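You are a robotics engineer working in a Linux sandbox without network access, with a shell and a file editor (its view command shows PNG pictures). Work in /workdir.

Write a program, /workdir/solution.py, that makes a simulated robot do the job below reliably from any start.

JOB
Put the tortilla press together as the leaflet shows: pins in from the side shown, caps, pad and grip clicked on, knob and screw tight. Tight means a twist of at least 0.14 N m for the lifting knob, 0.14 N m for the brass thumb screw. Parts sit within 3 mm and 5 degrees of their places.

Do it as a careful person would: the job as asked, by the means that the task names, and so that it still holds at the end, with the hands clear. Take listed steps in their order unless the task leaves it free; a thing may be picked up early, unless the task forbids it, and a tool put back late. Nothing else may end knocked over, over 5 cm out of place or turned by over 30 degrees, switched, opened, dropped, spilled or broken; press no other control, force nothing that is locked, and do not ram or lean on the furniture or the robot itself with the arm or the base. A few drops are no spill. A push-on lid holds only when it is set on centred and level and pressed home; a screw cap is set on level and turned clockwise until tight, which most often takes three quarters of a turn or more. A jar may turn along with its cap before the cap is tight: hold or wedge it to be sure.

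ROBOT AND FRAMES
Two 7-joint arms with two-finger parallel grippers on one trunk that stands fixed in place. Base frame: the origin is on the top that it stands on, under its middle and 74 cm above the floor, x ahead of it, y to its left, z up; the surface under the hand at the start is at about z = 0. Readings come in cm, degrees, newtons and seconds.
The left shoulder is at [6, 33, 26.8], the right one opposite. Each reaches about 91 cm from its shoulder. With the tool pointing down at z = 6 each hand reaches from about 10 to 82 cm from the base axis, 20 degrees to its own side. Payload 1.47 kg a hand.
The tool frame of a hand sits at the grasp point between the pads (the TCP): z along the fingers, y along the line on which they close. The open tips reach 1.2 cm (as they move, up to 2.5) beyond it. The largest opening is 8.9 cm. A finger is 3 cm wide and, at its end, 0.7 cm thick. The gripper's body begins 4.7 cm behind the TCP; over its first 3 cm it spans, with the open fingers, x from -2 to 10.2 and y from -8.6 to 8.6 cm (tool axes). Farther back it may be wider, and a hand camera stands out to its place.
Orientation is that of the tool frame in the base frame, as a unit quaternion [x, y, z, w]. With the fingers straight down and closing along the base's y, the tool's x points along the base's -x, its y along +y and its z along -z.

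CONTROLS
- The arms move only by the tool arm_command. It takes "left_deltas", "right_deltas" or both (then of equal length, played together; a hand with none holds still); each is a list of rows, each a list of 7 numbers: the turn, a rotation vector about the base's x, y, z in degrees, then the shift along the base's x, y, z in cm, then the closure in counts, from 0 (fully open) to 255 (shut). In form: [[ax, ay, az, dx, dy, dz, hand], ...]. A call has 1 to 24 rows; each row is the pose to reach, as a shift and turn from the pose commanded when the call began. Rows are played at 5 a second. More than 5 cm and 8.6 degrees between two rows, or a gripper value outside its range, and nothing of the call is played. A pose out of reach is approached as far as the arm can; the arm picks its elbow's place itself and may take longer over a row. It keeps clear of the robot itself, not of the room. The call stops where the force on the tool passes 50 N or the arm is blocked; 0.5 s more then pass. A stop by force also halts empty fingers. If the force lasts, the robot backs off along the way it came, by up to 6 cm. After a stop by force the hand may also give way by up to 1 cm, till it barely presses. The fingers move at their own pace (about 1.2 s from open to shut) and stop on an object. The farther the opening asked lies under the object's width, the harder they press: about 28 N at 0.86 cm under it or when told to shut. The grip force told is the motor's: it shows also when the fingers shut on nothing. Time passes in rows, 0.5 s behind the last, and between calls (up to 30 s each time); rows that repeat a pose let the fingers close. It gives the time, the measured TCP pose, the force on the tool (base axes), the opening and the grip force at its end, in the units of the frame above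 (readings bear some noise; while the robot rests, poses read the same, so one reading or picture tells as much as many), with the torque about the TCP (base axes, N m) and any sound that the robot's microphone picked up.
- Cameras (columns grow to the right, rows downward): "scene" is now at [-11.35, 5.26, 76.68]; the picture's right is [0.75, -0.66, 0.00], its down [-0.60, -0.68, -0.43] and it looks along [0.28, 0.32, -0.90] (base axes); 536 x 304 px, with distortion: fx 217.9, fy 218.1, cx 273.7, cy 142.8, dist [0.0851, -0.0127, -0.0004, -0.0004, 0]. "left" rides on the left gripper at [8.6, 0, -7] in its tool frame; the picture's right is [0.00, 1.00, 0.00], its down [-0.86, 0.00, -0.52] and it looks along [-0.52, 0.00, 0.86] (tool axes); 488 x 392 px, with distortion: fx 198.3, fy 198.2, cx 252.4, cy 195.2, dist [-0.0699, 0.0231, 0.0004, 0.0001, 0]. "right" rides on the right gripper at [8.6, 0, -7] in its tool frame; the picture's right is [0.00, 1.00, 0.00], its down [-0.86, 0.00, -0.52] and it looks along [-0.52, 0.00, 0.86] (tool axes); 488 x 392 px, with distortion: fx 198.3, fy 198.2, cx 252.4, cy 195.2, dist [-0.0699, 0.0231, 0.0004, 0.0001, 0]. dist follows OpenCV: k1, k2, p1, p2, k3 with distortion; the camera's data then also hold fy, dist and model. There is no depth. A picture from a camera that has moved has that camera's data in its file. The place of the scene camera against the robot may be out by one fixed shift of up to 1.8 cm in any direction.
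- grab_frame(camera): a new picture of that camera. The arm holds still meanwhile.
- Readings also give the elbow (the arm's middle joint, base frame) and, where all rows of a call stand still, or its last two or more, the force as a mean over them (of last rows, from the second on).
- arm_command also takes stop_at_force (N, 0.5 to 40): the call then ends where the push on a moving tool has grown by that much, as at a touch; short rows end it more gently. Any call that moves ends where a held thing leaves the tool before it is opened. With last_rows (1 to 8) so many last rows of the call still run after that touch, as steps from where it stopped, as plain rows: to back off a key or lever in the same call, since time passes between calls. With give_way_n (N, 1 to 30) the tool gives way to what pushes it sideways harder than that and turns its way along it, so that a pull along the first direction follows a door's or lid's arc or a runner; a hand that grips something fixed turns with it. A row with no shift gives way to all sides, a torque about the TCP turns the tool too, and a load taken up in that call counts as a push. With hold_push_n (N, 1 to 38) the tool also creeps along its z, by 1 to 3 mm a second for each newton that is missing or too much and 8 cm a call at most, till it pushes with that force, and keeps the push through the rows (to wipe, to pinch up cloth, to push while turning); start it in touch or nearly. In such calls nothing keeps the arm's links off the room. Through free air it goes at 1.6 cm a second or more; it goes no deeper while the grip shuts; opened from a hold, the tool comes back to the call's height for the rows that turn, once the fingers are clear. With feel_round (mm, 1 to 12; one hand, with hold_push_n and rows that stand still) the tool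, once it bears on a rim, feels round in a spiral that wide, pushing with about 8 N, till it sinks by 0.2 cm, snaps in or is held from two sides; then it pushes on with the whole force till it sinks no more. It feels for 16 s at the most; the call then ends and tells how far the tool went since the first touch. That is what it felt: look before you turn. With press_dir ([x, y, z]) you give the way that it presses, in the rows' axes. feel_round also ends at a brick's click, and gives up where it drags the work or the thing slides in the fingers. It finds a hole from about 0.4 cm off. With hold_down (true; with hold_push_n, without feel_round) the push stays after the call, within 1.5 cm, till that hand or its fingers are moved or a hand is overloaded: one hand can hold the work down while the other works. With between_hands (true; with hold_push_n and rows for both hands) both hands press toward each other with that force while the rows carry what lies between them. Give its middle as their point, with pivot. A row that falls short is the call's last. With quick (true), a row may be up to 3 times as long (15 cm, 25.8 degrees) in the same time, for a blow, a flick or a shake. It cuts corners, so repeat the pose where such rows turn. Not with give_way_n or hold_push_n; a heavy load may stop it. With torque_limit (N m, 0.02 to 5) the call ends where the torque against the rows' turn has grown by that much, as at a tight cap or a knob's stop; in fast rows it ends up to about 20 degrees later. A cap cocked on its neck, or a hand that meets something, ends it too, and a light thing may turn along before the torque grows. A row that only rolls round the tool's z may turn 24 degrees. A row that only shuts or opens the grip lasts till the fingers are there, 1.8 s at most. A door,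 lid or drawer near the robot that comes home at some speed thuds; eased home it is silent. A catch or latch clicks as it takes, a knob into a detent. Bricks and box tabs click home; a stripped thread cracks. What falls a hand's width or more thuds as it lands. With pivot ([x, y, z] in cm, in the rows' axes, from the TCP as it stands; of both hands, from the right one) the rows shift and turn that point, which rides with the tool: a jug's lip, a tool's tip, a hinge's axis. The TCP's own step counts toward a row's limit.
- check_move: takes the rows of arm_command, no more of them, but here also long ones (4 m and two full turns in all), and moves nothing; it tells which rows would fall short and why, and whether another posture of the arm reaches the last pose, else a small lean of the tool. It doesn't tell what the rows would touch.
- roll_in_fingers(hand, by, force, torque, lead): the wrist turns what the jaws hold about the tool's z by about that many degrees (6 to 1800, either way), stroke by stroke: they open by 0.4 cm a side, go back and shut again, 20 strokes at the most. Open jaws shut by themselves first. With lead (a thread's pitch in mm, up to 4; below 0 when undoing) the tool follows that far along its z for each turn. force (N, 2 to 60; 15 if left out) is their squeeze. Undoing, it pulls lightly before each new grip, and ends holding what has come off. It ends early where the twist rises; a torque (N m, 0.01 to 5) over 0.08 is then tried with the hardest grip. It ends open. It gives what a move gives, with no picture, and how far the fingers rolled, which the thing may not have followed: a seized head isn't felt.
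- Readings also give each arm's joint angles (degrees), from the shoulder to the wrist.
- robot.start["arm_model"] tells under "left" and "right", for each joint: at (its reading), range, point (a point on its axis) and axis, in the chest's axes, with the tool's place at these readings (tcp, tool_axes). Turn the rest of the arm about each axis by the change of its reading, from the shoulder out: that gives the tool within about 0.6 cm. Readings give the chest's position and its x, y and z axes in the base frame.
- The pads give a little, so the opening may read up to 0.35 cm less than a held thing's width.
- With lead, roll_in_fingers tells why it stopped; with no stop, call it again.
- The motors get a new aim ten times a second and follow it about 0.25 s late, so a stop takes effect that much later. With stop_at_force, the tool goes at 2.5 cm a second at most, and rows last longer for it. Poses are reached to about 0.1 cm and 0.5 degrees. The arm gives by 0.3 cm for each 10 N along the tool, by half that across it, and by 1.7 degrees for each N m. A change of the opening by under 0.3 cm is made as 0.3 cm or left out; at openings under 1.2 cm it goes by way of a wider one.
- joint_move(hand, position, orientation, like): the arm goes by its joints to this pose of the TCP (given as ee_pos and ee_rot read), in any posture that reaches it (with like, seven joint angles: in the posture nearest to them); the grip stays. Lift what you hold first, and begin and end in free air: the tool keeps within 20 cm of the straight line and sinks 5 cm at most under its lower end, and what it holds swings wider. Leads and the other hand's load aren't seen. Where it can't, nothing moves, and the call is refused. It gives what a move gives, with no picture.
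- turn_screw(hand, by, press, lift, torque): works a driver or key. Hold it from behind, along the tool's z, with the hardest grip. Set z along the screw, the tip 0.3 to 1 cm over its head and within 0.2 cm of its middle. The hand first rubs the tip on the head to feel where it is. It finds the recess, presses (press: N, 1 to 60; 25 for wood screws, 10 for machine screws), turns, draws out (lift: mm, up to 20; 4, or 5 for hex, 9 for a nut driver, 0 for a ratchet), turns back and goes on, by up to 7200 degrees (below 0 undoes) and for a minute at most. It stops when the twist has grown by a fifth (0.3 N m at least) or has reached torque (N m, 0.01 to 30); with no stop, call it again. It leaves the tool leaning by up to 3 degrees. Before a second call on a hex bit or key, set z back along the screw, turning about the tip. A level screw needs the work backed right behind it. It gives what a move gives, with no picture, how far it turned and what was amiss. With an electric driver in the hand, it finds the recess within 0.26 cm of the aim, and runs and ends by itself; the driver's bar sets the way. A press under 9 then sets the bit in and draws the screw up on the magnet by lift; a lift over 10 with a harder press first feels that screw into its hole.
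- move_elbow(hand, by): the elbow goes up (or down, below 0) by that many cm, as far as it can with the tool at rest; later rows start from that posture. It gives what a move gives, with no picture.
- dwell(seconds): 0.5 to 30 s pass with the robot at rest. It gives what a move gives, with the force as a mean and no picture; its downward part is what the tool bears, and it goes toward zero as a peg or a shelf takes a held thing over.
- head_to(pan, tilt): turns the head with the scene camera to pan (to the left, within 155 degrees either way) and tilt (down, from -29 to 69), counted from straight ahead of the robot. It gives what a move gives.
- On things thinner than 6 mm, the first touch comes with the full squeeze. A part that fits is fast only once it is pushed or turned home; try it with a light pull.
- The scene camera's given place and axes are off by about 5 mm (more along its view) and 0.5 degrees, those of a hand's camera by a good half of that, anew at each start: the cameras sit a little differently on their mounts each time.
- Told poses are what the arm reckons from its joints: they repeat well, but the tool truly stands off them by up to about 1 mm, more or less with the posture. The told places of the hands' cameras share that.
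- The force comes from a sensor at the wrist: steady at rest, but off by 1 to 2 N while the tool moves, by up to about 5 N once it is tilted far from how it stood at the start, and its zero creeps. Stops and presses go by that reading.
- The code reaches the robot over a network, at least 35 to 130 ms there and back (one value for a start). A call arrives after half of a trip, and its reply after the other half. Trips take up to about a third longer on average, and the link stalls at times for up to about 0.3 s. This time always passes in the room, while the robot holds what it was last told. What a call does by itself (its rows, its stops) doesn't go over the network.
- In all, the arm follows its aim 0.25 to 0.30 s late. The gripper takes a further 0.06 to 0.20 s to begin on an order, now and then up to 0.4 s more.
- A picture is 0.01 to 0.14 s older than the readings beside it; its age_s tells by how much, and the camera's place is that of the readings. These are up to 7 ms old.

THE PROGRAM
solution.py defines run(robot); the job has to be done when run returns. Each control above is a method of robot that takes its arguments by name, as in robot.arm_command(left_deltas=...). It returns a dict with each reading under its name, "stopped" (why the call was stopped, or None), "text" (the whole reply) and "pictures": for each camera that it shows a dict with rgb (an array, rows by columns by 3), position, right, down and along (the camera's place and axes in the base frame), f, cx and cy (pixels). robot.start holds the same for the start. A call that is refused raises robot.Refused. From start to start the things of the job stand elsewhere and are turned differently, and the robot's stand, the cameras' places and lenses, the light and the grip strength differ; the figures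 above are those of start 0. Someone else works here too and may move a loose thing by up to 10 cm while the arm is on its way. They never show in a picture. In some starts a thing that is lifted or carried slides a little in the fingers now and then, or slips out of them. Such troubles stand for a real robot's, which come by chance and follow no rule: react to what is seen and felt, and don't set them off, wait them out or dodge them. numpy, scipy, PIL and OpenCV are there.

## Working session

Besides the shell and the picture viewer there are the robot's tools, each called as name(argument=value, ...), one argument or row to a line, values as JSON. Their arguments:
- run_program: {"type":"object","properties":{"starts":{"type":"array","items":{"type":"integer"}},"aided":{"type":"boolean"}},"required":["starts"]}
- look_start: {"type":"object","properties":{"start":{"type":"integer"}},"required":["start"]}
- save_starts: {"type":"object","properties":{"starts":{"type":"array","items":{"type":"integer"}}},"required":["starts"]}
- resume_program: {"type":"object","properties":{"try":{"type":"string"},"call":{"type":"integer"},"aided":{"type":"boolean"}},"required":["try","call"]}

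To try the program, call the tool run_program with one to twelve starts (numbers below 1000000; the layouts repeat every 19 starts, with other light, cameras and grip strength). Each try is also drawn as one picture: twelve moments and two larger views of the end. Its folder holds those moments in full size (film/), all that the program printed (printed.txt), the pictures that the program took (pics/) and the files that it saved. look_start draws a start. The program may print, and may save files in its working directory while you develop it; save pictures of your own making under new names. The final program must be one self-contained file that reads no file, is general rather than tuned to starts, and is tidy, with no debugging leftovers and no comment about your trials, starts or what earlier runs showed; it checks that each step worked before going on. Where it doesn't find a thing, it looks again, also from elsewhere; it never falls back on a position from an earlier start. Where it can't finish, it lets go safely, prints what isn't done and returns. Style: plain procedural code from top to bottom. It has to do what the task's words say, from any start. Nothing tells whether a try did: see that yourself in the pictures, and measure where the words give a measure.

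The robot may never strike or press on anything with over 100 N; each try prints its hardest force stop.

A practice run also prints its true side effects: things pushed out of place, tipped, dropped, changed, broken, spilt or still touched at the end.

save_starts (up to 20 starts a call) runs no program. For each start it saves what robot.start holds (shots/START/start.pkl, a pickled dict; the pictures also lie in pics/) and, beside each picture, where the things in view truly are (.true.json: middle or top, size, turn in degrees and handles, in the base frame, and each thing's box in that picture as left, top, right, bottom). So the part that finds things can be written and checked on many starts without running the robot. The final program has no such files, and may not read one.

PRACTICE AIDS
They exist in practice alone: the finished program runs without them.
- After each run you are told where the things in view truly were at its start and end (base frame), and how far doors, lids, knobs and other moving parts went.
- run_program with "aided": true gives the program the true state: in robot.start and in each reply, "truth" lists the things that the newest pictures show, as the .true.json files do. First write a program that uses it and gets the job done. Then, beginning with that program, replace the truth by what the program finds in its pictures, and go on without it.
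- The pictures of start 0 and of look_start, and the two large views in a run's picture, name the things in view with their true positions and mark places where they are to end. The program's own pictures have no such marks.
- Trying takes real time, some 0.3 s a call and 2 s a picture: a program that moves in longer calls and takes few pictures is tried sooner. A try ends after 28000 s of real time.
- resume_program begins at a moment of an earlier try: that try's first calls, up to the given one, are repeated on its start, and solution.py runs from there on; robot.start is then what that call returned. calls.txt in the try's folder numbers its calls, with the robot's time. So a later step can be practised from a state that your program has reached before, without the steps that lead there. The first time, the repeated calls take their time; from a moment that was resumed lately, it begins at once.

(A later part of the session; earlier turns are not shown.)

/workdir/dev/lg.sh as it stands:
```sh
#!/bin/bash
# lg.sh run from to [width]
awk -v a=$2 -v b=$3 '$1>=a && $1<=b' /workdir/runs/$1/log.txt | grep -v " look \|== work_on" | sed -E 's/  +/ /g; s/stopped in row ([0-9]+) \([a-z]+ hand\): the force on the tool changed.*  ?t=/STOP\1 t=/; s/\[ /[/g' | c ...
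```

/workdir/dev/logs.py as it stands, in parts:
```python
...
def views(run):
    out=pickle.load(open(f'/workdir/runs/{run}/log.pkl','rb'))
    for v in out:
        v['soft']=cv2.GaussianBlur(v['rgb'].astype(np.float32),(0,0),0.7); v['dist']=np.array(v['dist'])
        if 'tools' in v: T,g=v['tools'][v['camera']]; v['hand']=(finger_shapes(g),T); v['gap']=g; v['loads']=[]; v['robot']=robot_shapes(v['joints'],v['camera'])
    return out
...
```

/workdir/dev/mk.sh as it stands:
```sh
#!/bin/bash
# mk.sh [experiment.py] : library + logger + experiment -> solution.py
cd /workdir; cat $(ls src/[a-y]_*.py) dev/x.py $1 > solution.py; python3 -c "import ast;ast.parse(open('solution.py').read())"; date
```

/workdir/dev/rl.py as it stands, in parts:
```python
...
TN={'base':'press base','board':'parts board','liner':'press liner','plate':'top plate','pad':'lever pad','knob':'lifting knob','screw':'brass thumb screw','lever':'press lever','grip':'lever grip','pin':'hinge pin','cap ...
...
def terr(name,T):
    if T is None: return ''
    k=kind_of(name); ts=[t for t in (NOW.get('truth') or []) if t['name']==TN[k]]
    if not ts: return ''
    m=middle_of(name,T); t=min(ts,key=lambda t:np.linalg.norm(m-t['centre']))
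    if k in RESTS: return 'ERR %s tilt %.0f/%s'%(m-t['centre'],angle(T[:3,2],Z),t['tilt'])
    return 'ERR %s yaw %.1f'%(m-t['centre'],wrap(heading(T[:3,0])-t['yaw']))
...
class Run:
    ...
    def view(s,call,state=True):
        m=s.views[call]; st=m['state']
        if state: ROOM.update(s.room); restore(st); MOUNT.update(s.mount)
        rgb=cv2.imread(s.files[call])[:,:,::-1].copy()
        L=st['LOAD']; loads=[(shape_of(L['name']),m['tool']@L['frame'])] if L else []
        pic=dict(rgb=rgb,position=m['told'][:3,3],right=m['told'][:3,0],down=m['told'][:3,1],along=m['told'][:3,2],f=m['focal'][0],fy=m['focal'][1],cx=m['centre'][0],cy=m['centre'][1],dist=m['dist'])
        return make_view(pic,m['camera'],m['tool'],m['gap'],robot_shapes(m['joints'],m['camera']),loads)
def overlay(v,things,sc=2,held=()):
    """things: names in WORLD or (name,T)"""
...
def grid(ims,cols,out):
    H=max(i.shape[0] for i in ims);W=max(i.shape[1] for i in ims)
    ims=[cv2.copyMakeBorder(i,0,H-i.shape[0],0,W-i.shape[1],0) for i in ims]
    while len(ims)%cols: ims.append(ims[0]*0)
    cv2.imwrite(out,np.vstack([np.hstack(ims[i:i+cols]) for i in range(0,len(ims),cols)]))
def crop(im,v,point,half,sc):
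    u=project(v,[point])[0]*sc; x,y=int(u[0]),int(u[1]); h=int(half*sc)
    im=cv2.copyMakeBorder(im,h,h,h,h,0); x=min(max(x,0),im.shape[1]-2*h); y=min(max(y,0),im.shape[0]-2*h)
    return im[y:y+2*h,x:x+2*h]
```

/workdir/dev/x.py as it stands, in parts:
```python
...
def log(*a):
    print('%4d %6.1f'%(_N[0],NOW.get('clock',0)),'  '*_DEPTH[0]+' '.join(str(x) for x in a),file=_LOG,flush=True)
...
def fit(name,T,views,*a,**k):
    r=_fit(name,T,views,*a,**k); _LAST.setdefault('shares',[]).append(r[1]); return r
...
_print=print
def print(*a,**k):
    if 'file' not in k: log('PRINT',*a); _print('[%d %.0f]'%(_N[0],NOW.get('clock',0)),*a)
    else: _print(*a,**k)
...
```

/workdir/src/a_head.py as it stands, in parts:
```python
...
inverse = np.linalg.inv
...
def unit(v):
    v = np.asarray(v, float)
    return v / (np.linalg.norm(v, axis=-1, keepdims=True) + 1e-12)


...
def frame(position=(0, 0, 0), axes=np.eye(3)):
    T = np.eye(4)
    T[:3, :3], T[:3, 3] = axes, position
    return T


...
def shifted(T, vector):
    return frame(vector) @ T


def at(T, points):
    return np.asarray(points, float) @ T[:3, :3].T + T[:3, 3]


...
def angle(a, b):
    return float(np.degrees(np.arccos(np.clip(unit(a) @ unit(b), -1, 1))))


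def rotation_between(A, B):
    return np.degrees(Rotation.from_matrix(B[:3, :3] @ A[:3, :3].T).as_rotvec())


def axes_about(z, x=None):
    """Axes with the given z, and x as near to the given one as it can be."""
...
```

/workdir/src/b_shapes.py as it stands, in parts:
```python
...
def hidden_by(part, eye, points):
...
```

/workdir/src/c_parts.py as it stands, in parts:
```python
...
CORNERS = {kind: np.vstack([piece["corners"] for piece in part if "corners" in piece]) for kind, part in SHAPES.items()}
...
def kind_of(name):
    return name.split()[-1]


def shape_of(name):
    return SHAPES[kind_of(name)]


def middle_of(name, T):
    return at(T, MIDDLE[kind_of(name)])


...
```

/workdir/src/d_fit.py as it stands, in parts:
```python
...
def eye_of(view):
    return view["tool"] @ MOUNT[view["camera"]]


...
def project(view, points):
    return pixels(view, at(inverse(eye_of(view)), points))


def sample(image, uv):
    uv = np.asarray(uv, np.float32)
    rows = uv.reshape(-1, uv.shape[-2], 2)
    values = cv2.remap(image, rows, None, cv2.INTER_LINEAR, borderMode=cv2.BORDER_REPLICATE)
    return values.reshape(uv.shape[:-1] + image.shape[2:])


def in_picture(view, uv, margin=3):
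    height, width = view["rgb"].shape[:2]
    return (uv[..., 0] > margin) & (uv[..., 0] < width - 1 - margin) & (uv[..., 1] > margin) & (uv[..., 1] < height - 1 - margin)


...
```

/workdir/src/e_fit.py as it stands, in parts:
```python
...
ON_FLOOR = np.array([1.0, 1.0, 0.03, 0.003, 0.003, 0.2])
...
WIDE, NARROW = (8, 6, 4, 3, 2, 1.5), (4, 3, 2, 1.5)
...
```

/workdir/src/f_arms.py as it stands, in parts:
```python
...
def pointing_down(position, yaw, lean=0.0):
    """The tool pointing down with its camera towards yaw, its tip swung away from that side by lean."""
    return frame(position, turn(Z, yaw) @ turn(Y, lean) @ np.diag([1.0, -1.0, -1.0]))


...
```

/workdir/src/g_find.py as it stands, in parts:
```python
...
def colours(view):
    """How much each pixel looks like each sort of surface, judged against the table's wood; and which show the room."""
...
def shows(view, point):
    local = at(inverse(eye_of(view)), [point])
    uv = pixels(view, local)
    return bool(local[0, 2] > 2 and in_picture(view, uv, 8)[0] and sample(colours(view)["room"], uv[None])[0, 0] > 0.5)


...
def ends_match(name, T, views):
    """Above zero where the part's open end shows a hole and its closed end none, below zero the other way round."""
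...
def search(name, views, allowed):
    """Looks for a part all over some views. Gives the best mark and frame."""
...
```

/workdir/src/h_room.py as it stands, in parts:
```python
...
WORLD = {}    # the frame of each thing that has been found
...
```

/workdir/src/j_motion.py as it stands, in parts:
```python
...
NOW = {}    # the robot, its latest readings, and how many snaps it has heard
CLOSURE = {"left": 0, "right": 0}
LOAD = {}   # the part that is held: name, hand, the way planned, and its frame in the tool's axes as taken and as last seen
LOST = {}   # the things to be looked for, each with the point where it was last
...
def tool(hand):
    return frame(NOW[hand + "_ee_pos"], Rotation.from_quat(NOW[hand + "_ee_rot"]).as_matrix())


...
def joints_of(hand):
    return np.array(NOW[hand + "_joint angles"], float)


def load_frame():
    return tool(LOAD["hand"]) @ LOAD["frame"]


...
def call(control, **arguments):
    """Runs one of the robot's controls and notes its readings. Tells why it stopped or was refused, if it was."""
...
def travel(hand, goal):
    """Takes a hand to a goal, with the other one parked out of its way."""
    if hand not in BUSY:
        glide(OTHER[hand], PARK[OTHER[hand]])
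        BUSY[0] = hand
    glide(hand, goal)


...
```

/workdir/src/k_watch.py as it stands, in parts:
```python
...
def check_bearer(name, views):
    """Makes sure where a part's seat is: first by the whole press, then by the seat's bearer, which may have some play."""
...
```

```bash
cd /workdir; dev/lg.sh 032_start8 110 140 200 | grep -v "let go\| push left 0.0" | head -28;  dev/lg.sh 032_start13 66 82 180 | grep -v "let go\|load share"; dev/lg.sh 032_start17 74 86 180 | grep -v "let go\|load share"
```

```text
 111 190.4 closed on back pin gap 1.56 at [27.6 -3.3 3.65] x-89.9 z[-0. 0. -1.]
 112 192.0 deliver back pin
 114 196.3 travelled left [43.5 32.6 8.8] x-96.8 z[0.01 0.01 -1. ] q[3. -4. -2. 148. -1. 36. -95.]
 115 196.3 load share 0.79 n5 moved [0. -0.03 0. ] turned [-0. -0. -0.1] ERR [0.1 0.03 0.22] tilt 90/93 TAKEN ERR [0.07 0.04 0.22] tilt 90/93 s0 0.64
 115 196.3 refit base True share 0.74 col 0.80 [32.53 21.46 0. ] x-96.8 z[0. 0. 1.] ERR [-0.07 0.06 0.24] yaw 0.2
 117 198.9 load share 0.70 n5 moved [-0.04 -0.01 1.25] turned [0. -0. -0.] ERR [0.03 0.14 -1.07] tilt 90/92 TAKEN ERR [0.02 0.11 0.18] tilt 90/92 s0 0.32
 117 198.9 refit base True share 0.74 col 0.68 [32.53 21.45 0. ] x-96.8 z[0. 0. 1.] ERR [-0.07 0.05 0.24] yaw 0.2
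 117 198.9 PRINT back pin: the back pin or its seat has shifted
 117 198.9 deliver back pin
 119 201.4 travelled left [43.49 32.65 9.92] x-96.8 z[-0. -0. -1.] q[3. -5. -2. 147. 0. 39. -96.]
 120 201.4 load share 0.82 n5 moved [0. -0.02 0. ] turned [-0. -0. -0.] ERR [0.07 0.07 0.19] tilt 90/92 TAKEN ERR [0.05 0.08 0.19] tilt 90/92 s0 0.64
 120 201.4 refit base True share 0.78 col 0.81 [32.52 21.45 0. ] x-96.8 z[0. 0. 1.] ERR [-0.08 0.05 0.24] yaw 0.2
 120 201.4 PRINT back pin: the back pin or its seat has shifted
 120 201.4 deliver back pin
 121 202.7 travelled left [43.44 32.63 8.76] x-96.8 z[0.01 -0. -1. ] q[3. -4. -2. 148. -0. 36. -96.]
 122 202.7 load share 0.77 n5 moved [0. -0.03 0. ] turned [-0. -0. -0.1] ERR [0.04 0.05 0.21] tilt 90/92 TAKEN ERR [0.02 0.06 0.21] tilt 90/92 s0 0.67
 122 202.7 refit base True share 0.80 col 0.79 [32.52 21.46 0. ] x-96.8 z[0. 0. 1.] ERR [-0.08 0.06 0.24] yaw 0.2
 124 205.3 load share 0.74 n5 moved [-0.04 -0.01 1.37] turned [0. -0. -0.] ERR [0.03 0.14 -1.19] tilt 90/93 TAKEN ERR [0.02 0.09 0.19] tilt 90/93 s0 0.35
 124 205.3 refit base True share 0.76 col 0.70 [32.52 21.45 0. ] x-96.8 z[0. 0. 1.] ERR [-0.08 0.05 0.24] yaw 0.2
 124 205.3 PRINT back pin: the back pin or its seat has shifted
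 124 205.3 set_down 
 127 211.5 travelled left [38.36 36.22 7.51] x-0.5 z[-0.08 0. -1. ] q[-8. -8. 2. 154. -0. 39. -6.]
 130 218.2 find back pin
 132 220.9 travelled left [48.32 36.21 20.35] x0.1 z[-0.17 -0. -0.98] q[-7. 1. 3. 119. -1. 70. -4.]
 134 223.5 travelled left [45.41 41.14 20.37] x60.3 z[-0.09 -0.15 -0.98] q[-13. -6. -3. 126. 7. 67. 42.]
 136 228.0 travelled left [45.45 31.34 20.31] x-60.1 z[-0.09 0.15 -0.98] q[2. -8. 4. 129. -8. 65. -50.]
 137 228.0 search back pin mark 0.95 [47.33 36.48 0.23] x-178.9 z[-1. -0.02 0.08] ERR [-0. 0.19 -0.02] tilt 86/94 cpu 4.8
 137 228.0 fetch back pin
 66 118.4 . arm_c l [14.62, 51.43, 10.05] F [0.4 0.9 -4.8] gap 1.2 t=119.7
 67 119.7 . arm_c l [35.95, 36.49, 11.18] F [0.3 0. -4.7] gap 1.2 t=124.3
 68 124.3 . arm_c l [37.94, 30.22, 12.37] F [0.3 -0.1 -4.3] gap 1.2 t=125.9
 68 125.9 travelled left [37.94 30.22 12.37] x9.8 z[0.17 0.03 -0.98] q[14. -27. -9. 164. -12. 34. 25.]
 69 125.9 refit base True share 0.81 col 0.46 [35.07 30.05 0. ] x-82.3 z[0. 0. 1.] ERR [-0.43 0.25 0.24] yaw -2.3
 70 125.9 . arm_c l [37.59, 30.35, 8.96] F [0.3 -0.6 -4.3] gap 1.2 t=128.5
 70 128.5 push left 0.07 lim 6 at [37.59 30.35 8.96]
 71 128.5 refit base True share 0.51 col 0.48 [34.98 30.13 0. ] x-82.9 z[0. 0. 1.] ERR [-0.52 0.33 0.24] yaw -2.9
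 72 128.5 . arm_c l [37.49, 30.45, 8.85] F [0.7 -0.3 -4.8] gap 1.2 t=130.4
 73 130.4 . arm_c l [37.42, 30.56, 8.9] F [0.2 -0.3 -4.7] gap 1.2 t=131.4
 74 131.4 . arm_c l [37.49, 30.47, 8.87] F [-0.1 -0.2 -4.8] gap 1.2 t=132.5
 75 132.5 . arm_c l [37.5, 30.47, 7.53] F [0.2 -0.5 -4.4] gap 1.2 t=135.3
 75 135.3 push left 0.04 lim 3 at [37.5 30.47 7.53]
 76 137.7 push left 0.08 lim 5 at [37.52 30.48 6.17]
 79 141.6 travelled left [37.92 30.58 10.9 ] x6.8 z[0.01 -0. -1. ] q[17. -18. -13. 157. -6. 41. 16.]
 81 142.6 refit base True share 0.55 col 0.69 [35.5 30.25 0. ] x-82.8 z[0. 0. 1.] ERR [-0. 0.45 0.24] yaw -2.8
 81 142.6 refit plate True share 0.87 col 0.90 [35.03 30.19 2.52] x-83.2 z[0. -0. 1.] ERR [0.01 -0.04 0. ] yaw -0.2
 81 142.6 PRINT plate: the plate lies askew
 81 142.6 fetch plate
 81 142.6 way_to_seat left cost 0.0 start-tool [38.01 30.53 5.91] x6.8 z[-0. 0. -1.] goal-tool [38.46 30.64 5.94] x7.0 z[0. 0. -1.]
 82 144.5 travelled left [38.08 30.48 13.96] x6.7 z[-0. 0. -1.] q[19. -22. -14. 154. -7. 48. 17.]
 74 140.5 . arm_c l [31.67, 50.24, 12.45] F [-0.3 0.2 -4.9] gap 1.19 t=144.3
 74 144.3 travelled left [31.67 50.24 12.45] x-3.9 z[0.18 -0.01 -0.98] q[-36. -28. -1. 164. 11. 37. -49.]
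 75 144.3 refit base True share 0.77 col 0.68 [28.81 50.8 0. ] x-95.4 z[0. 0. 1.] ERR [-0.29 0.3 0.24] yaw -1.4
 76 144.3 . arm_c l [31.39, 50.55, 8.95] F [-0.2 0.1 -5. ] gap 1.19 t=147.3
 76 147.3 push left 0.04 lim 6 at [31.39 50.55 8.95]
 77 147.3 refit base True share 0.53 col 0.35 [28.53 50.72 0. ] x-95.2 z[0. 0. 1.] ERR [-0.57 0.22 0.24] yaw -1.2
 78 147.3 . arm_c l [31.1, 50.42, 8.91] F [-0.2 0.2 -5.1] gap 1.19 t=149.3
 79 149.3 . arm_c l [31.05, 50.45, 7.48] F [-0.4 0.3 -4.9] gap 1.19 t=152.2
 79 152.2 push left 0.05 lim 3 at [31.05 50.45 7.48]
 80 152.2 . arm_c l [31.05, 50.45, 6.18] F [-0.3 0.1 -4.5] gap 1.19 t=154.4
 80 154.4 push left 0.07 lim 5 at [31.05 50.45 6.18]
 83 158.5 travelled left [31.46 50.44 10.93] x-5.3 z[-0.01 -0. -1. ] q[-38. -20. 4. 158. 2. 42. -41.]
 85 159.6 refit base True share 0.80 col 0.80 [29.02 50.45 0. ] x-94.0 z[0. 0. 1.] ERR [-0.08 -0.05 0.24] yaw -0.0
 85 159.6 refit plate True share 0.89 col 0.91 [28.5 50.73 2.46] x-95.5 z[0. 0. 1.] ERR [-0.01 -0.01 -0.06] yaw -0.5
 85 159.6 PRINT plate: the plate lies askew
 85 159.6 fetch plate
 85 159.6 way_to_seat left cost 0.2 start-tool [31.49 50.46 5.85] x-5.5 z[-0. -0. -1.] goal-tool [32.01 50.22 5.94] x-3.9 z[0. 0. -1.]
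 86 161.3 travelled left [31.48 50.43 13.92] x-5.8 z[0. 0. -1.] q[-38. -25. 3. 156. 2. 48. -42.]
```

```bash
cd /workdir; dev/lg.sh 032_start15 338 360 170 | grep -v "let go\| push left 0.0\|load share\|loose" | head -22;  dev/lg.sh 032_start18 108 118 180 | grep -v "let go\|loose"; dev/lg.sh 032_start18 160 180 180 | grep -v "let go\|loose";  dev/lg.sh 032_start10 146 151 180
```

```text
 338 843.4 deliver front cap
 342 847.6 REFUSED joint_move it found no way there; nothing moved
 342 847.6 PRINT front cap: the right hand did not get to [24. 31. 9.]
 342 847.6 deliver front cap
 343 849.8 travelled right [24.52 30.7 9.16] x89.3 z[-0.18 0.01 -0.98] q[78. 50. -13. 66. 21. 69. -28.]
 344 849.8 refit base True share 0.67 col 0.59 [33.86 38.1 0. ] x-89.8 z[0. 0. 1.] ERR [-0.04 -0.1 0.24] yaw 0.2
 346 853.2 refit base True share 0.64 col 0.59 [33.86 38.07 0. ] x-90.1 z[0. 0. 1.] ERR [-0.04 -0.13 0.24] yaw -0.1 cpu 1.7
 353 864.2 REFUSED joint_move it found no way there; nothing moved
 353 864.2 PRINT front cap: the right hand did not get to [24. 37. 10.]
 356 866.1 REFUSED joint_move it found no way there; nothing moved
 356 866.1 PRINT front cap: the right hand did not get to [24. 37. 10.]
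 360 877.4 travelled left [24.48 36.75 10.37] x0.7 z[-0.21 0.05 -0.98] q[-28. -42. 24. 170. 12. 61. -18.]
 109 186.5 refit board True share 0.89 col 0.63 [36.65 3.55 0. ] x-87.8 z[0. 0. 1.] 
 112 190.0 push left 0.03 lim 6 at [30.67 -7.49 3.73]
 113 191.4 closed on back cap gap 1.56 at [30.65 -7.49 3.73] x92.3 z[0. 0. -1.]
 114 193.1 push left 0.04 lim 10 at [30.69 -7.49 5.21]
 114 193.1 deliver back cap
 116 194.4 . arm_c l [41.63, 6.66, 9.77] F [-0.5 -0.6 -0.2] gap 0.0 stopped in row 5 (left hand): the held thing left the tool; the comman t=196.0
 116 196.0 LOSE back cap has slipped out of the fingers marks 1.92
 116 196.0 PRINT back cap: the back cap has slipped out of the fingers
 116 196.0 find back cap
 117 200.5 travelled left [46.32 5.81 20.31] x-29.9 z[-0.15 0.09 -0.98] q[25. 12. 10. 104. -1. 73. 5.]
 163 270.4 push left 0.06 lim 6 at [14.94 3.52 2.9 ]
 164 271.9 closed on back cap gap 1.56 at [14.99 3.45 2.87] x-85.8 z[-0.01 -0. -1. ]
 165 273.3 push left 0.02 lim 10 at [14.98 3.46 4.39]
 165 273.3 deliver back cap
 168 282.1 travelled left [46.08 24.03 9.2 ] x102.2 z[-0.01 -0. -1. ] q[32. 2. -19. 140. 2. 39. 114.]
 169 282.1 load share 0.62 n5 moved [-0.03 0.01 0. ] turned [-0. -0. 0.] ERR [-0.01 -0.08 0.02] tilt 90/90 TAKEN ERR [-0.03 -0.06 0.02] tilt 90/90 s0 0.62
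 169 282.1 refit base True share 0.76 col 0.89 [35.08 29.21 0. ] x-77.5 z[0. 0. 1.] ERR [-0.02 -0.09 0.24] yaw 0.5
 170 284.8 push left 0.05 lim 6 at [46.04 23.99 5.63]
 171 284.8 load share 0.63 n5 moved [-0.02 0. 0. ] turned [-0. -0. 0.] ERR [-0.06 -0.11 0.06] tilt 90/90 TAKEN ERR [-0.07 -0.09 0.06] tilt 90/90 s0 0.63
 171 284.8 refit base True share 0.76 col 0.90 [35.08 29.19 0. ] x-77.5 z[0. 0. 1.] ERR [-0.02 -0.11 0.24] yaw 0.5
 172 288.2 push left 0.09 lim 6 at [45.77 25.49 5.72]
 177 301.1 travelled left [44.71 30. 10.34] x-167.2 z[-0.02 0.06 -1. ] q[26. -3. -20. 143. -6. 42. -157.]
 179 303.1 refit base True share 0.81 col 0.89 [35.14 29.29 0. ] x-77.6 z[0. 0. 1.] ERR [0.04 -0.01 0.24] yaw 0.4
 179 303.1 refit back cap False share 0.48 col 0.00 [45.16 28.41 3.6 ] x0.0 z[0.21 -0.98 0. ] ERR [-0.45 2.54 2.8 ] tilt 90/90
 179 303.1 LOSE back cap is not on its seat marks 0
 179 303.1 PRINT back cap: the back cap is not on its seat
 179 303.1 find back cap
 146 265.4 . arm_c r [17.95, 5.18, 3.0] F [-1.1 -5.9 18.2] gap 4.49 t=266.4
 147 266.4 . arm_c r [18.02, 5.52, 3.26] F [-0.9 -4. 21.8] gap 2.4 t=267.8
 147 267.8 closed on pad gap 2.40 at [18.02 5.52 3.26] x19.8 z[0. 0.01 -1. ]
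 148 269.2 push left 1.19 lim 10 at [17.81 5.07 3.68]
 151 273.0 let go
 151 273.0 PRINT pad: the pad is stuck
 151 273.0 fetch pad
 151 273.0 way_to_seat right cost 0.6 start-tool [17.78 5.48 2.86] x0.0 z[-0.01 0. -1. ] goal-tool [25.96 24.61 7.5 ] x70.0 z[0. 0. -1.]
```

```bash
cd /workdir; dev/lg.sh 032_start13 36 66 170 | grep "refit\|loose\|search"; cat > /tmp/t.py <<'E'
exec(open('/workdir/dev/rl.py').read())
ims=[]
for r,c in (('032_start13',69),('032_start13',81),('032_start17',75),('032_start8',117)):
    R=Run(r); v=R.view(c); print(r,c,terr('base',WORLD['base']),terr('liner',WORLD['liner']))
    if r.endswith('8'):
        ims.append(overlay(v,[('back pin',load_frame())],1.6)); continue
    check_bearer('plate',[v]); print(terr('base',WORLD['base']))
    ims.append(overlay(v,['base','liner'],1.6))
grid(ims,2,'/workdir/v/a.png')
E
python3 /tmp/t.py
```

```text
 39 82.7 loose liner mark 1.84 [42.03 53.6 0.01] x-107.2 z[-0. -0.01 1. ] ERR [-0.01 0.07 -0. ] yaw -0.2
 41 84.0 loose liner mark 1.79 [42. 53.6 -0.01] x-107.1 z[-0. -0.01 1. ] ERR [-0.04 0.07 -0.02] yaw -0.1
 47 92.7 refit base True share 0.88 col 0.66 [35.43 29.78 0. ] x-80.1 z[0. 0. 1.] ERR [-0.07 -0.02 0.24] yaw -0.1
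 49 95.2 refit base True share 0.86 col 0.64 [35.42 29.79 0. ] x-80.1 z[0. 0. 1.] ERR [-0.08 -0.01 0.24] yaw -0.1
 56 104.0 refit base True share 0.80 col 0.55 [35.42 29.79 0. ] x-80.1 z[0. 0. 1.] ERR [-0.08 -0.01 0.24] yaw -0.1
 56 104.0 refit liner True share 0.94 col 0.87 [35.46 29.74 2.23] x-79.7 z[0. -0. 1.] ERR [-0.08 -0.03 0.03] yaw 0.3
 60 112.0 loose plate mark 1.87 [17.17 51.44 0.09] x91.0 z[-0. 0. 1.] ERR [0.08 -0.08 -0.03] yaw -0.0
 62 113.3 loose plate mark 1.77 [17.18 51.46 0.1 ] x90.8 z[-0. 0. 1.] ERR [0.08 -0.06 -0.02] yaw -0.2
032_start13 69 ERR [-0.08 -0.02  0.24] yaw -0.1 ERR [-0.12  0.01  0.  ] yaw -0.1
ERR [-0.45  0.26  0.24] yaw -2.7
032_start13 81 ERR [-0.58  0.38  0.24] yaw -3.2 ERR [-0.7  0.4  0. ] yaw -3.2
ERR [-0.02  0.48  0.24] yaw -3.0
032_start17 75 ERR [-0.07 -0.05  0.24] yaw -0.1 ERR [-0.07  0.06  0.  ] yaw -0.1
ERR [-0.29  0.29  0.24] yaw -1.4
032_start8 117 ERR [-0.1   0.06  0.24] yaw 0.3 ERR [-0.08  0.08  0.  ] yaw 0.3
```

View /workdir/v/a.png

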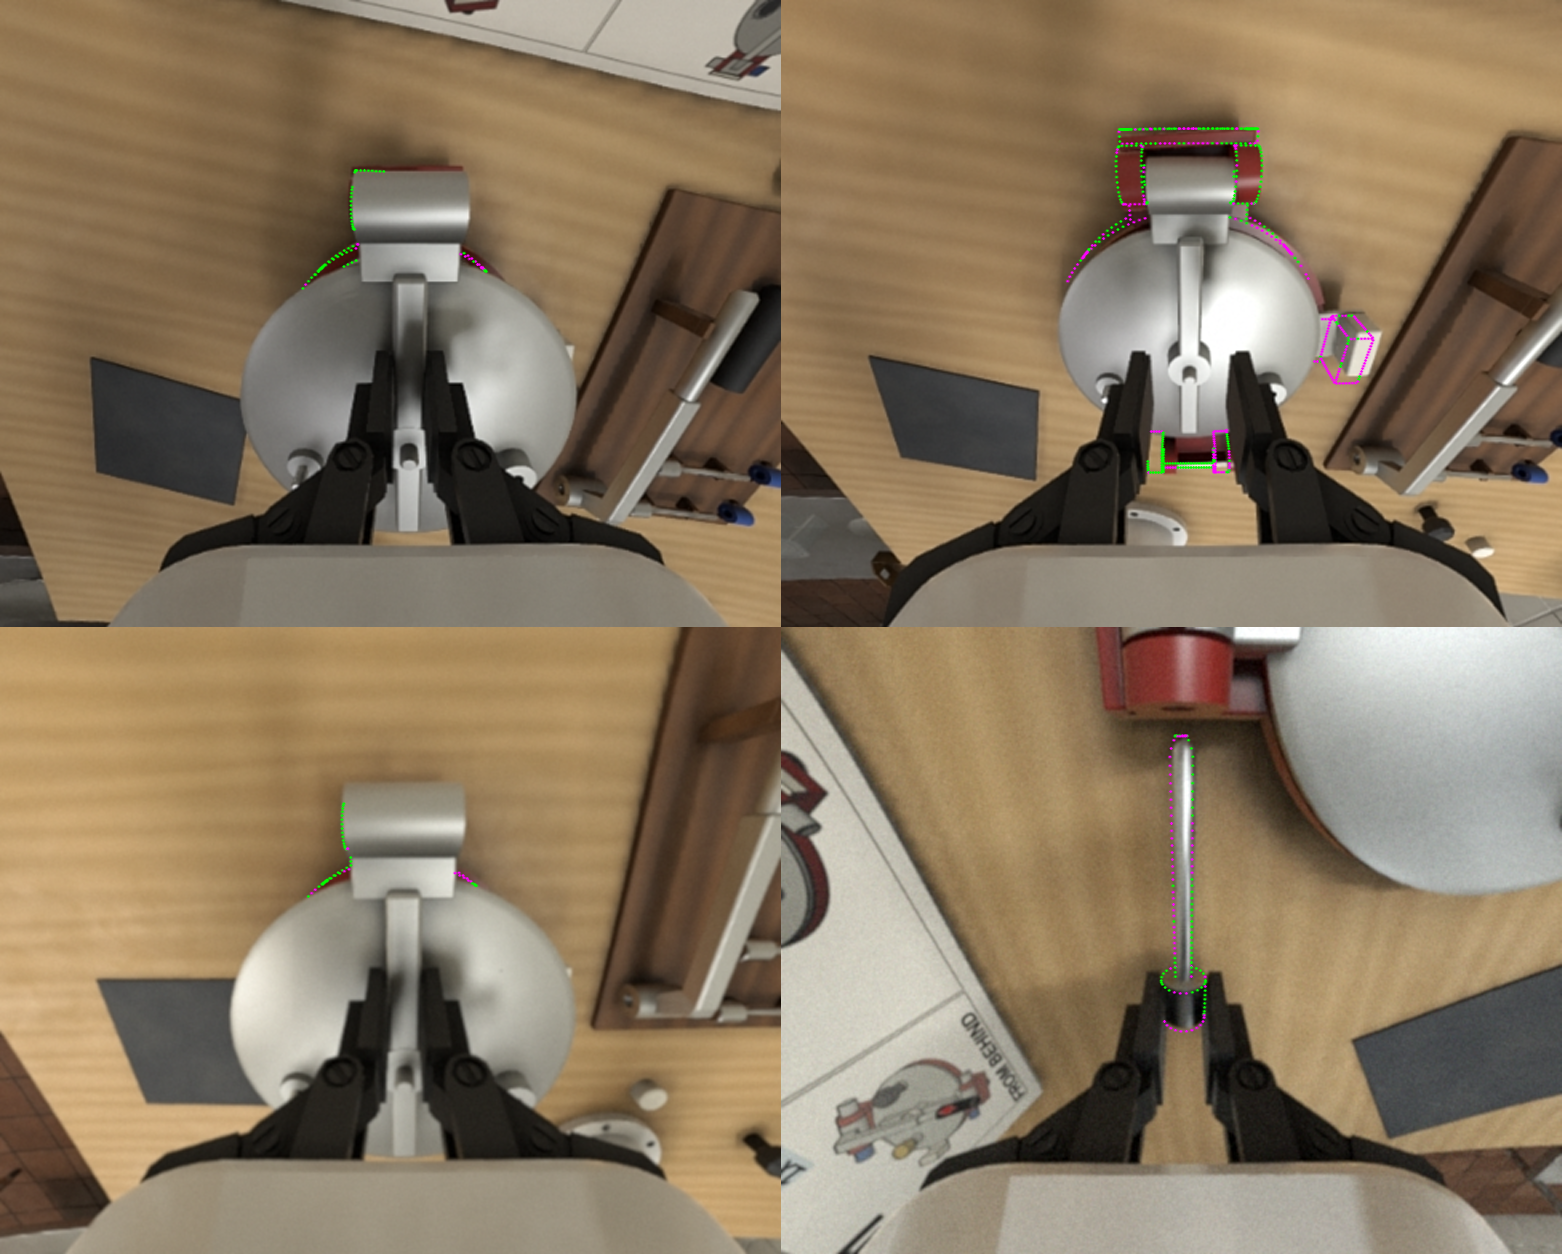

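```bash
cd /workdir; cat > /tmp/t.py <<'E'
import re,glob,numpy as np
rows=[]
for f in sorted(glob.glob('/workdir/runs/032_*/log.txt')):
    step=''
    for l in open(f):
        if '== work_on' in l: step=l.split('work_on ')[1].strip()
        m=re.match(r'\s*(\d+) .*refit base (\w+) share ([\d.]+) col ([-\d.]+).*ERR \[(.*)\] yaw ([-\d.]+)',l)
        if m:
            e=np.array(m[5].split(),float); rows.append((f[18:-8],int(m[1]),step,m[2],float(m[3]),np.hypot(*e[:2]),float(m[6])))
good=[r for r in rows if r[3]=='True' and r[5]<.3 and abs(r[6])<1.1]
print(len(rows),len(good),np.percentile([r[4] for r in good],[0,1,2,5,10,50]))
print('low good',[(r[0],r[1],r[2],r[4]) for r in good if r[4]<.6])
print('bad',[(r[0],r[1],r[2],r[3],r[4],round(r[5],2),r[6]) for r in rows if r not in good])
for st in sorted({r[2] for r in rows}):
    g=[r for r in rows if r[2]==st and r[3]=='True']; print(st,len(g),'share %.2f'%np.median([r[4] for r in g]),'pos',np.percentile([r[5] for r in g],[50,90]).round(2),'yaw',np.percentile([abs(r[6]) for r in g],[50,90]).round(2))
print('LOAD')
for f in sorted(glob.glob('/workdir/runs/032_*/log.txt')):
    for l in open(f):
        m=re.match(r'\s*(\d+) .*load share ([\d.]+) n5 moved \[(.*?)\].*ERR \[(.*?)\].*TAKEN ERR \[(.*?)\](.*)',l)
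        if m:
            mv,e,et=(np.linalg.norm(np.array(m[i].split(),float)) for i in (3,4,5))
            if mv>.2 or e>.25 or et>.25 or float(m[2])<.5: print(f[18:-8],m[1],m[2],'moved %.2f err %.2f taken %.2f'%(mv,e,et),m[6])
E
python3 /tmp/t.py
```

```text
394 382 [0.58   0.5981 0.62   0.64   0.67   0.78  ]
low good [('start12', 355, 'front pin', 0.59), ('start12', 373, 'front cap', 0.59), ('start12', 434, 'front pin', 0.58), ('start2', 224, 'knob', 0.58)]
bad [('start10', 328, 'front pin', 'False', 0.22, np.float64(3.38), -2.4), ('start10', 345, 'front pin', 'False', 0.21, np.float64(3.5), -1.3), ('start13', 69, 'plate', 'True', 0.81, np.float64(0.5), -2.3), ('start13', 71, 'plate', 'True', 0.51, np.float64(0.62), -2.9), ('start13', 81, 'plate', 'True', 0.55, np.float64(0.45), -2.8), ('start16', 420, 'plate', 'True', 0.65, np.float64(0.09), -1.3), ('start17', 32, 'liner', 'True', 0.44, np.float64(0.58), -5.6), ('start17', 46, 'liner', 'False', 0.39, np.float64(0.58), -5.6), ('start17', 75, 'plate', 'True', 0.77, np.float64(0.42), -1.4), ('start17', 77, 'plate', 'True', 0.53, np.float64(0.61), -1.2), ('start2', 143, 'back cap', 'False', 0.26, np.float64(2.98), -7.3), ('start8', 42, 'liner', 'False', 0.38, np.float64(2.23), -12.2)]
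back cap 33 share 0.77 pos [0.11 0.17] yaw [0.3 0.6]
back pin 46 share 0.77 pos [0.09 0.16] yaw [0.2  0.65]
front cap 24 share 0.69 pos [0.13 0.17] yaw [0.3 0.5]
front pin 36 share 0.73 pos [0.11 0.2 ] yaw [0.3 0.5]
grip 21 share 0.77 pos [0.07 0.23] yaw [0.4 0.8]
knob 36 share 0.79 pos [0.08 0.15] yaw [0.2 0.5]
lever 34 share 0.82 pos [0.08 0.13] yaw [0.3 0.4]
liner 41 share 0.80 pos [0.08 0.16] yaw [0.2 0.4]
pad 27 share 0.83 pos [0.09 0.16] yaw [0.2 0.5]
plate 55 share 0.79 pos [0.13 0.21] yaw [0.3  1.04]
screw 36 share 0.74 pos [0.13 0.22] yaw [0.3  0.75]
LOAD
start10 275 0.77 moved 0.02 err 0.30 taken 0.28  yaw 0.4 s0 0.68
start10 398 0.86 moved 0.40 err 0.16 taken 0.31  tilt 90/86 s0 0.58
start10 400 0.87 moved 0.42 err 0.25 taken 0.30  tilt 90/86 s0 0.54
start18 73 0.69 moved 0.01 err 0.27 taken 0.27  yaw 0.1 s0 0.66
start18 75 0.64 moved 0.01 err 0.30 taken 0.30  yaw 0.4 s0 0.63
start18 394 0.90 moved 0.13 err 0.16 taken 0.29  tilt 0/0 s0 0.89
start18 396 0.86 moved 0.12 err 0.17 taken 0.28  tilt 0/0 s0 0.85
start8 117 0.70 moved 1.25 err 1.08 taken 0.21  tilt 90/92 s0 0.32
start8 124 0.74 moved 1.37 err 1.20 taken 0.21  tilt 90/93 s0 0.35
start8 341 0.75 moved 0.78 err 0.34 taken 0.45  yaw 0.1 s0 0.50
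start8 343 0.77 moved 0.65 err 0.27 taken 0.40  yaw 0.1 s0 0.50
```

```bash
cd /workdir; dev/lg.sh 032_start18 117 232 200 | grep "search\|loose\|way_\|PRINT\|out_of" | cut -c1-200; cat > /tmp/t.py <<'E'
exec(open('/workdir/dev/rl.py').read())
R=Run('032_start18'); ims=[]
for c in sorted(R.views):
    if 149<c<216:
        v=R.view(c)
        ts=[t for t in NOW['truth'] if t['name']=='pin cap']
        T=load_frame() if LOAD else WORLD.get('back cap')
        p=middle_of('cap',T) if T is not None else LOST['back cap']
        print(c,T is not None and round(ends_match('cap',T,[v]),2),end='; ')
        im=crop(cv2.resize(v['rgb'][:,:,::-1],None,fx=3,fy=3,interpolation=cv2.INTER_CUBIC),v,p,40,3).copy(); cv2.putText(im,str(c),(5,20),0,.7,(255,255,255),2); ims.append(im)
grid(ims,6,'/workdir/v/a.png')
E
python3 /tmp/t.py
```

```text
 122 207.7 search back cap mark 1.85 [41.99 1.23 1.62] x28.8 z[-0.04 1. 0. ] ERR [-0.05 0.12 0.02] tilt 90/90
 122 207.7 way_to_seat None
 122 207.7 way_by_table left cost 5.4 start-tool [41.97 1.68 3.72] x-87.7 z[-0. 0. -1.] goal-tool [15.25 -6.94 2.89] x-90.0 z[0. 0. -1.] cpu 1.7
 125 216.1 loose back cap mark 1.92 [42.08 1.26 1.62] x70.1 z[-0.09 1. 0. ] ERR [-0. 0.15 0.02] tilt 90/90
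 127 217.6 loose back cap mark 1.93 [42.1 1.27 1.62] x79.6 z[-0.1 0.99 0. ] ERR [0.02 0.16 0.02] tilt 90/90
 145 247.2 search back cap mark 1.91 [15.26 -7.42 0.8 ] x86.7 z[-0.01 1. 0. ] ERR [-0.05 0.07 -0. ] tilt 90/90
 145 247.2 way_to_seat left cost 0.8 start-tool [15.24 -4.64 2.9 ] x-89.6 z[-0. 0. -1.] goal-tool [45.68 25.69 5.7 ] x102.5 z[-0. 0. -1.]
 147 249.9 loose back cap mark 1.85 [15.26 -7.41 0.8 ] x86.6 z[-0. 1. 0.] ERR [-0.04 0.08 -0. ] tilt 90/90
 149 251.4 PRINT back cap: the back cap is not where it was
 156 261.9 search back cap mark 1.77 [15.11 0.6 0.81] x3.9 z[-0.04 1. 0. ] ERR [-0.02 0.09 0.01] tilt 90/90
 156 261.9 way_to_seat left cost 0.8 start-tool [15.01 3.37 2.91] x-88.0 z[-0. 0. -1.] goal-tool [45.68 25.69 5.7 ] x102.5 z[-0. 0. -1.]
 158 264.8 loose back cap mark 1.86 [15.14 0.7 0.81] x26.7 z[-0.06 1. 0. ] ERR [-0.01 0.18 0.01] tilt 90/90
 160 266.2 loose back cap mark 1.83 [15.16 0.7 0.8 ] x22.9 z[-0.07 1. 0. ] ERR [0. 0.19 0. ] tilt 90/90
 179 303.1 PRINT back cap: the back cap is not on its seat
 186 317.3 search back cap mark 1.68 [45.93 24.11 0.81] x92.3 z[-0.23 0.97 0. ] ERR [-0.08 -0.03 0.01] tilt 90/90
 190 325.5 out_of_seat back pin 1.07
 196 335.7 way_to_seat left cost 3.9 start-tool [45.64 26.9 2.87] x-76.6 z[-0.17 -0.04 -0.98] goal-tool [45.65 25.72 5.7 ] x102.4 z[-0. 0. -1.]
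 200 339.7 loose back cap mark 1.93 [45.91 24.14 0.8 ] x93.4 z[-0.22 0.98 0. ] ERR [-0.08 0.01 0. ] tilt 90/90
 202 341.1 loose back cap mark 1.96 [45.94 24.18 0.8 ] x97.1 z[-0.24 0.97 0. ] ERR [-0.07 0.05 -0. ] tilt 90/90
 221 376.5 out_of_seat back cap 0.09
 221 376.5 out_of_seat back pin -0.10
152 False; 154 False; 156 False; 158 -0.98; 160 1.0; 169 0.0; 171 0.0; 179 0.0; 182 False; 184 False; 186 False; 190 0.0; 200 1.0; 202 1.0; 210 0.0; 212 0.0; 
```

View /workdir/v/a.png

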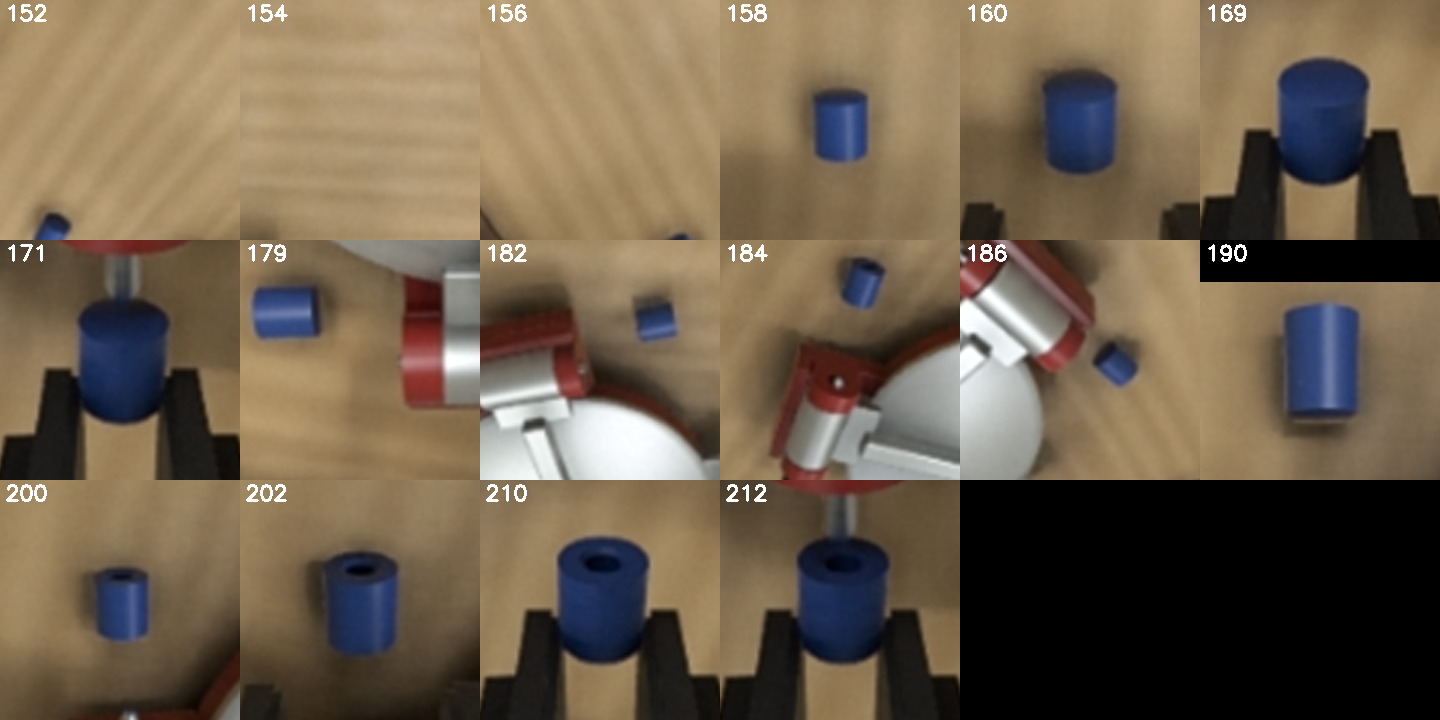

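```bash
cd /workdir; cat > dev/t_hole.py <<'E'
exec(open('/workdir/dev/rl.py').read())
def contrast(kind,T,view,end,outward):
    radius=CORNERS[kind][:,0].max(); centre=at(T,(0,0,end)); sight=unit(eye_of(view)[:3,3]-centre)
    facing=sight@T[:3,2]*outward; across=axes_about(T[:3,2],sight)[:,1]
    w={'cap':.76,'pad':.66,'grip':.85}[kind]
    spots=project(view,centre+np.outer([-w,-.15,0,.15,w],across*radius))
    if facing<.2 or not in_picture(view,spots).all(): return None
    if hidden_by(view['hand'][0],at(inverse(view['tool']),eye_of(view)[:3,3]),at(inverse(view['tool']),centre+np.outer([-w,0,w],across*radius))).any(): return None
    l=sample(colours(view)['light'],spots[None])[0]
    return facing,np.linalg.norm(eye_of(view)[:3,3]-centre),min(l[0],l[4])-l[1:4].mean(),(l[0]+l[4])/2-l[1:4].mean()
out=[]
for r in sorted(glob.glob('/workdir/runs/032_*')+glob.glob('/workdir/runs/027_*')):
    R=Run(os.path.basename(r))
    for c in sorted(R.views)[:130]:
        st=R.views[c]['state']; tr=st['NOW'].get('truth') or []
        v=None
        for n in ('back cap','front cap','pad','grip'):
            k=kind_of(n); held=st['LOAD'].get('name')==n
            if not held and (n not in st['WORLD'] or st['BEARER'].get(n,'board')!='board'): continue
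            T=R.views[c]['tool']@st['LOAD']['frame'] if held else st['WORLD'][n]
            if np.linalg.norm(T[:3,3]-R.views[c]['told'][:3,3])>27: continue
            ts=[t for t in tr if t['name']==TN[k] and np.linalg.norm(middle_of(n,T)-t['centre'])<.5]
            if not ts: continue
            t=ts[0]; v=v or R.view(c)
            if not held:
                if not shows(v,middle_of(n,T)): continue
                T=fit(shape_of(n),T,[v],ON_FLOOR*.3,frame(middle_of(n,T)),NARROW)[0]
            ok=abs(angle(T[:3,2],Z)-t['tilt'])<20 if k=='pad' else not (r.endswith('18') and 156<c<175)
            for end,o in ((0,-1),(CORNERS[k][:,2].max(),1)):
                x=contrast(k,T,v,end,o)
                if x: out.append((k,held,(end==0)==ok,*x,r[-11:],c))
pickle.dump(out,open('/tmp/hole.pkl','wb'))
for k in ('cap','pad','grip'):
  for held in (False,True):
    for hole in (True,False):
      for f0,f1 in ((.2,.35),(.35,1.1)):
        a=np.array([o[3:7] for o in out if o[:3]==(k,held,hole) and f0<=o[3]<f1])
        if len(a): print(k,'held' if held else 'free','hole' if hole else 'shut',f0,len(a),np.percentile(a[:,2],[0,5,50,95,100]),np.percentile(a[:,3],[0,5,50,95,100]))
E
python3 dev/t_hole.py
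```

```text
cap free hole 0.2 64 [-0.3  -0.11  0.09  0.48  0.78] [-0.18 -0.09  0.16  0.58  0.79]
cap free hole 0.35 100 [-0.22 -0.13  0.36  1.3   1.88] [-0.11 -0.04  0.4   1.34  1.89]
cap free shut 0.2 4 [-0.24 -0.22 -0.06  0.09  0.11] [-0.01 -0.    0.04  0.17  0.19]
cap free shut 0.35 11 [-0.55 -0.5  -0.21  0.01  0.08] [-0.25 -0.19  0.    0.13  0.16]
cap held hole 0.35 78 [0.01 0.4  0.74 1.13 1.51] [0.02 0.48 0.79 1.18 1.59]
cap held shut 0.2 1 [-0.44 -0.44 -0.44 -0.44 -0.44] [-0.33 -0.33 -0.33 -0.33 -0.33]
cap held shut 0.35 2 [-0.03 -0.03  0.01  0.04  0.05] [-0.02 -0.01  0.04  0.08  0.09]
pad free hole 0.35 4 [0.99 1.   1.12 1.33 1.34] [1.   1.01 1.16 1.35 1.37]
pad free shut 0.35 144 [-0.13 -0.08 -0.02  0.01  0.02] [-0.05 -0.03 -0.    0.02  0.06]
pad held hole 0.35 1 [1. 1. 1. 1. 1.] [1.09 1.09 1.09 1.09 1.09]
pad held shut 0.35 33 [-0.68 -0.65 -0.5  -0.18 -0.13] [-0.37 -0.37 -0.32 -0.12 -0.06]
grip free hole 0.2 21 [-0.02  0.01  0.2   0.79  1.2 ] [0.01 0.01 0.25 1.18 1.23]
grip free hole 0.35 108 [-0.06  0.02  0.32  0.65  1.16] [-0.    0.05  0.37  0.72  1.19]
grip free shut 0.2 4 [-0.16 -0.13  0.05  0.18  0.19] [0.27 0.29 0.46 0.57 0.59]
grip free shut 0.35 6 [-0.18 -0.18  0.06  0.17  0.19] [0.18 0.23 0.49 0.63 0.65]
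grip held hole 0.35 27 [0.54 1.07 1.33 2.01 2.18] [0.61 1.24 1.42 2.13 2.27]
```

```bash
cd /workdir; cat > dev/e42.py <<'E'
import re
def chk(hand,frames):
    here=tool(hand)
    rows=[[*map(float,rotation_between(here,T)),*map(float,T[:3,3]-here[:3,3]),CLOSURE[hand]] for T in frames]
    try: r=NOW['robot']._r.check_move(**{hand+'_deltas':rows})
    except Exception as e: return 'REF '+str(e)
    return r['text']
def brief(t):
    if 'every row' in t: return ' ok  '
    m=re.search(r'\(row (\d+): ([^;]*); short by ([\d.]+)',t)
    return '%s%s%3.0f'%('b' if 'body' in m[2] else 'o' if 'other' in m[2] else '?',m[1],float(m[3])) if m else t[:30]
def exp(robot):
    f=open('chk.txt','w')
    def P(*a): _print(*a,file=f,flush=True)
    h='right'
    P(joints_of(h),chk(h,[shifted(tool(h),-3.5*Z),shifted(tool(h),np.array([0,1.6,-3.5]))]))
    P(call('move_elbow',hand=h,by=15),NOW['text'][:150].replace('\n','|'),joints_of(h),NOW['right_elbow'],tool(h)[:3,3])
    P(joints_of(h),chk(h,[shifted(tool(h),-3.5*Z),shifted(tool(h),np.array([0,1.6,-3.5]))]))
    for h,spot,ys in (('right',(28,10),(24,20,16,12,8,4,0,-4)),('left',(28,5),(4,0,-4,-8,-12,-16))):
      LOAD.clear()
      for yaw in (20,-90) if h=='right' else (-20,):
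        travel(h,pointing_down((*spot,20),yaw)); call('move_elbow',hand=h,by=15); P(h,yaw,joints_of(h))
        for y in ys:
            P('%3d'%y,*[brief(chk(h,[pointing_down((x,y,15),yaw),pointing_down((x,y,3.5),yaw)])) for x in (6,9,12,15,18,21)])
E
python3 dev/emb.py 032_start10 398 dev/e42.py
```

```text
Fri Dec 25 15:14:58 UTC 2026
state of call 398
```

resume_program(
  try="032_start10",
  call=398,
)

```text
start 10: the program ran to its end; ended at 1011 s after 147 calls; force stops 0; side effects: press cap0 is still touched; picture: runs/035_start10/film.png
truly, at the start (base frame, cm): press base middle [26.1, 24.6, 2.4], turned -92.0 degrees; press liner middle [43.1, 49.0, 1.2], turned -89.0 degrees; top plate middle [19.9, 48.9, 1.6], turned -162.0 degrees; press lever middle [32.7, 11.5, 3.3], turned -90.0 degrees; hinge pin middle [22.6, 2.2, 2.1], turned -180.0 degrees; hinge pin middle [27.6, 2.2, 2.1], turned -180.0 degrees; pin cap middle [22.6, -4.9, 1.6], turned 180.0 degrees; pin cap middle [27.6, -4.9, 1.6], turned 180.0 degrees; lever pad middle [17.9, 5.3, 0.7], turned -3.0 degrees; lifting knob middle [43.6, 24.9, 1.5], turned -126.0 degrees; brass thumb screw middle [51.4, -3.1, 1.3], turned 124.0 degrees; lever grip middle [39.7, 4.8, 1.9], turned -90.0 degrees; parts board middle [34.0, 4.0, 2.6], turned -90.0 degrees; rubber pad middle [25.7, 54.1, 0.1], turned -63.0 degrees; sausage slice middle [42.0, -12.7, 1.5], turned -82.0 degrees; sausage slice middle [35.5, -12.7, 1.5], turned -90.0 degrees
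truly, at the end (base frame, cm): press base middle [28.8, 24.9, 2.4], turned -88.0 degrees; press liner middle [28.8, 23.4, 3.4], turned -88.0 degrees; top plate middle [30.2, 25.0, 4.0], turned -87.0 degrees; press lever middle [28.5, 24.9, 4.9], turned -87.0 degrees; hinge pin middle [19.2, 25.2, 3.5], turned -178.0 degrees; pin cap middle [28.0, -37.9, 33.6], turned 104.0 degrees; lifting knob middle [26.3, 29.8, 5.2], turned -114.0 degrees; brass thumb screw middle [26.7, 19.8, 4.8], turned -161.0 degrees; lever grip middle [39.5, 5.8, 1.9], turned -91.0 degrees; parts board middle [33.8, 4.8, 2.6], turned -91.0 degrees; sausage slice middle [29.0, -12.7, 1.5], turned -98.0 degrees; sausage slice middle [35.5, -12.7, 1.5], turned -90.0 degrees; sausage slice middle [42.0, -12.7, 1.5], turned -82.0 degrees; long tasting plate middle [35.5, -15.5, 0.4], turned -90.0 degrees; cheese cube middle [29.0, -18.7, 1.7], turned -98.0 degrees; steel pick middle [22.3, -37.0, 5.8], turned -90.0 degrees
[411 1010] cpu 1
```

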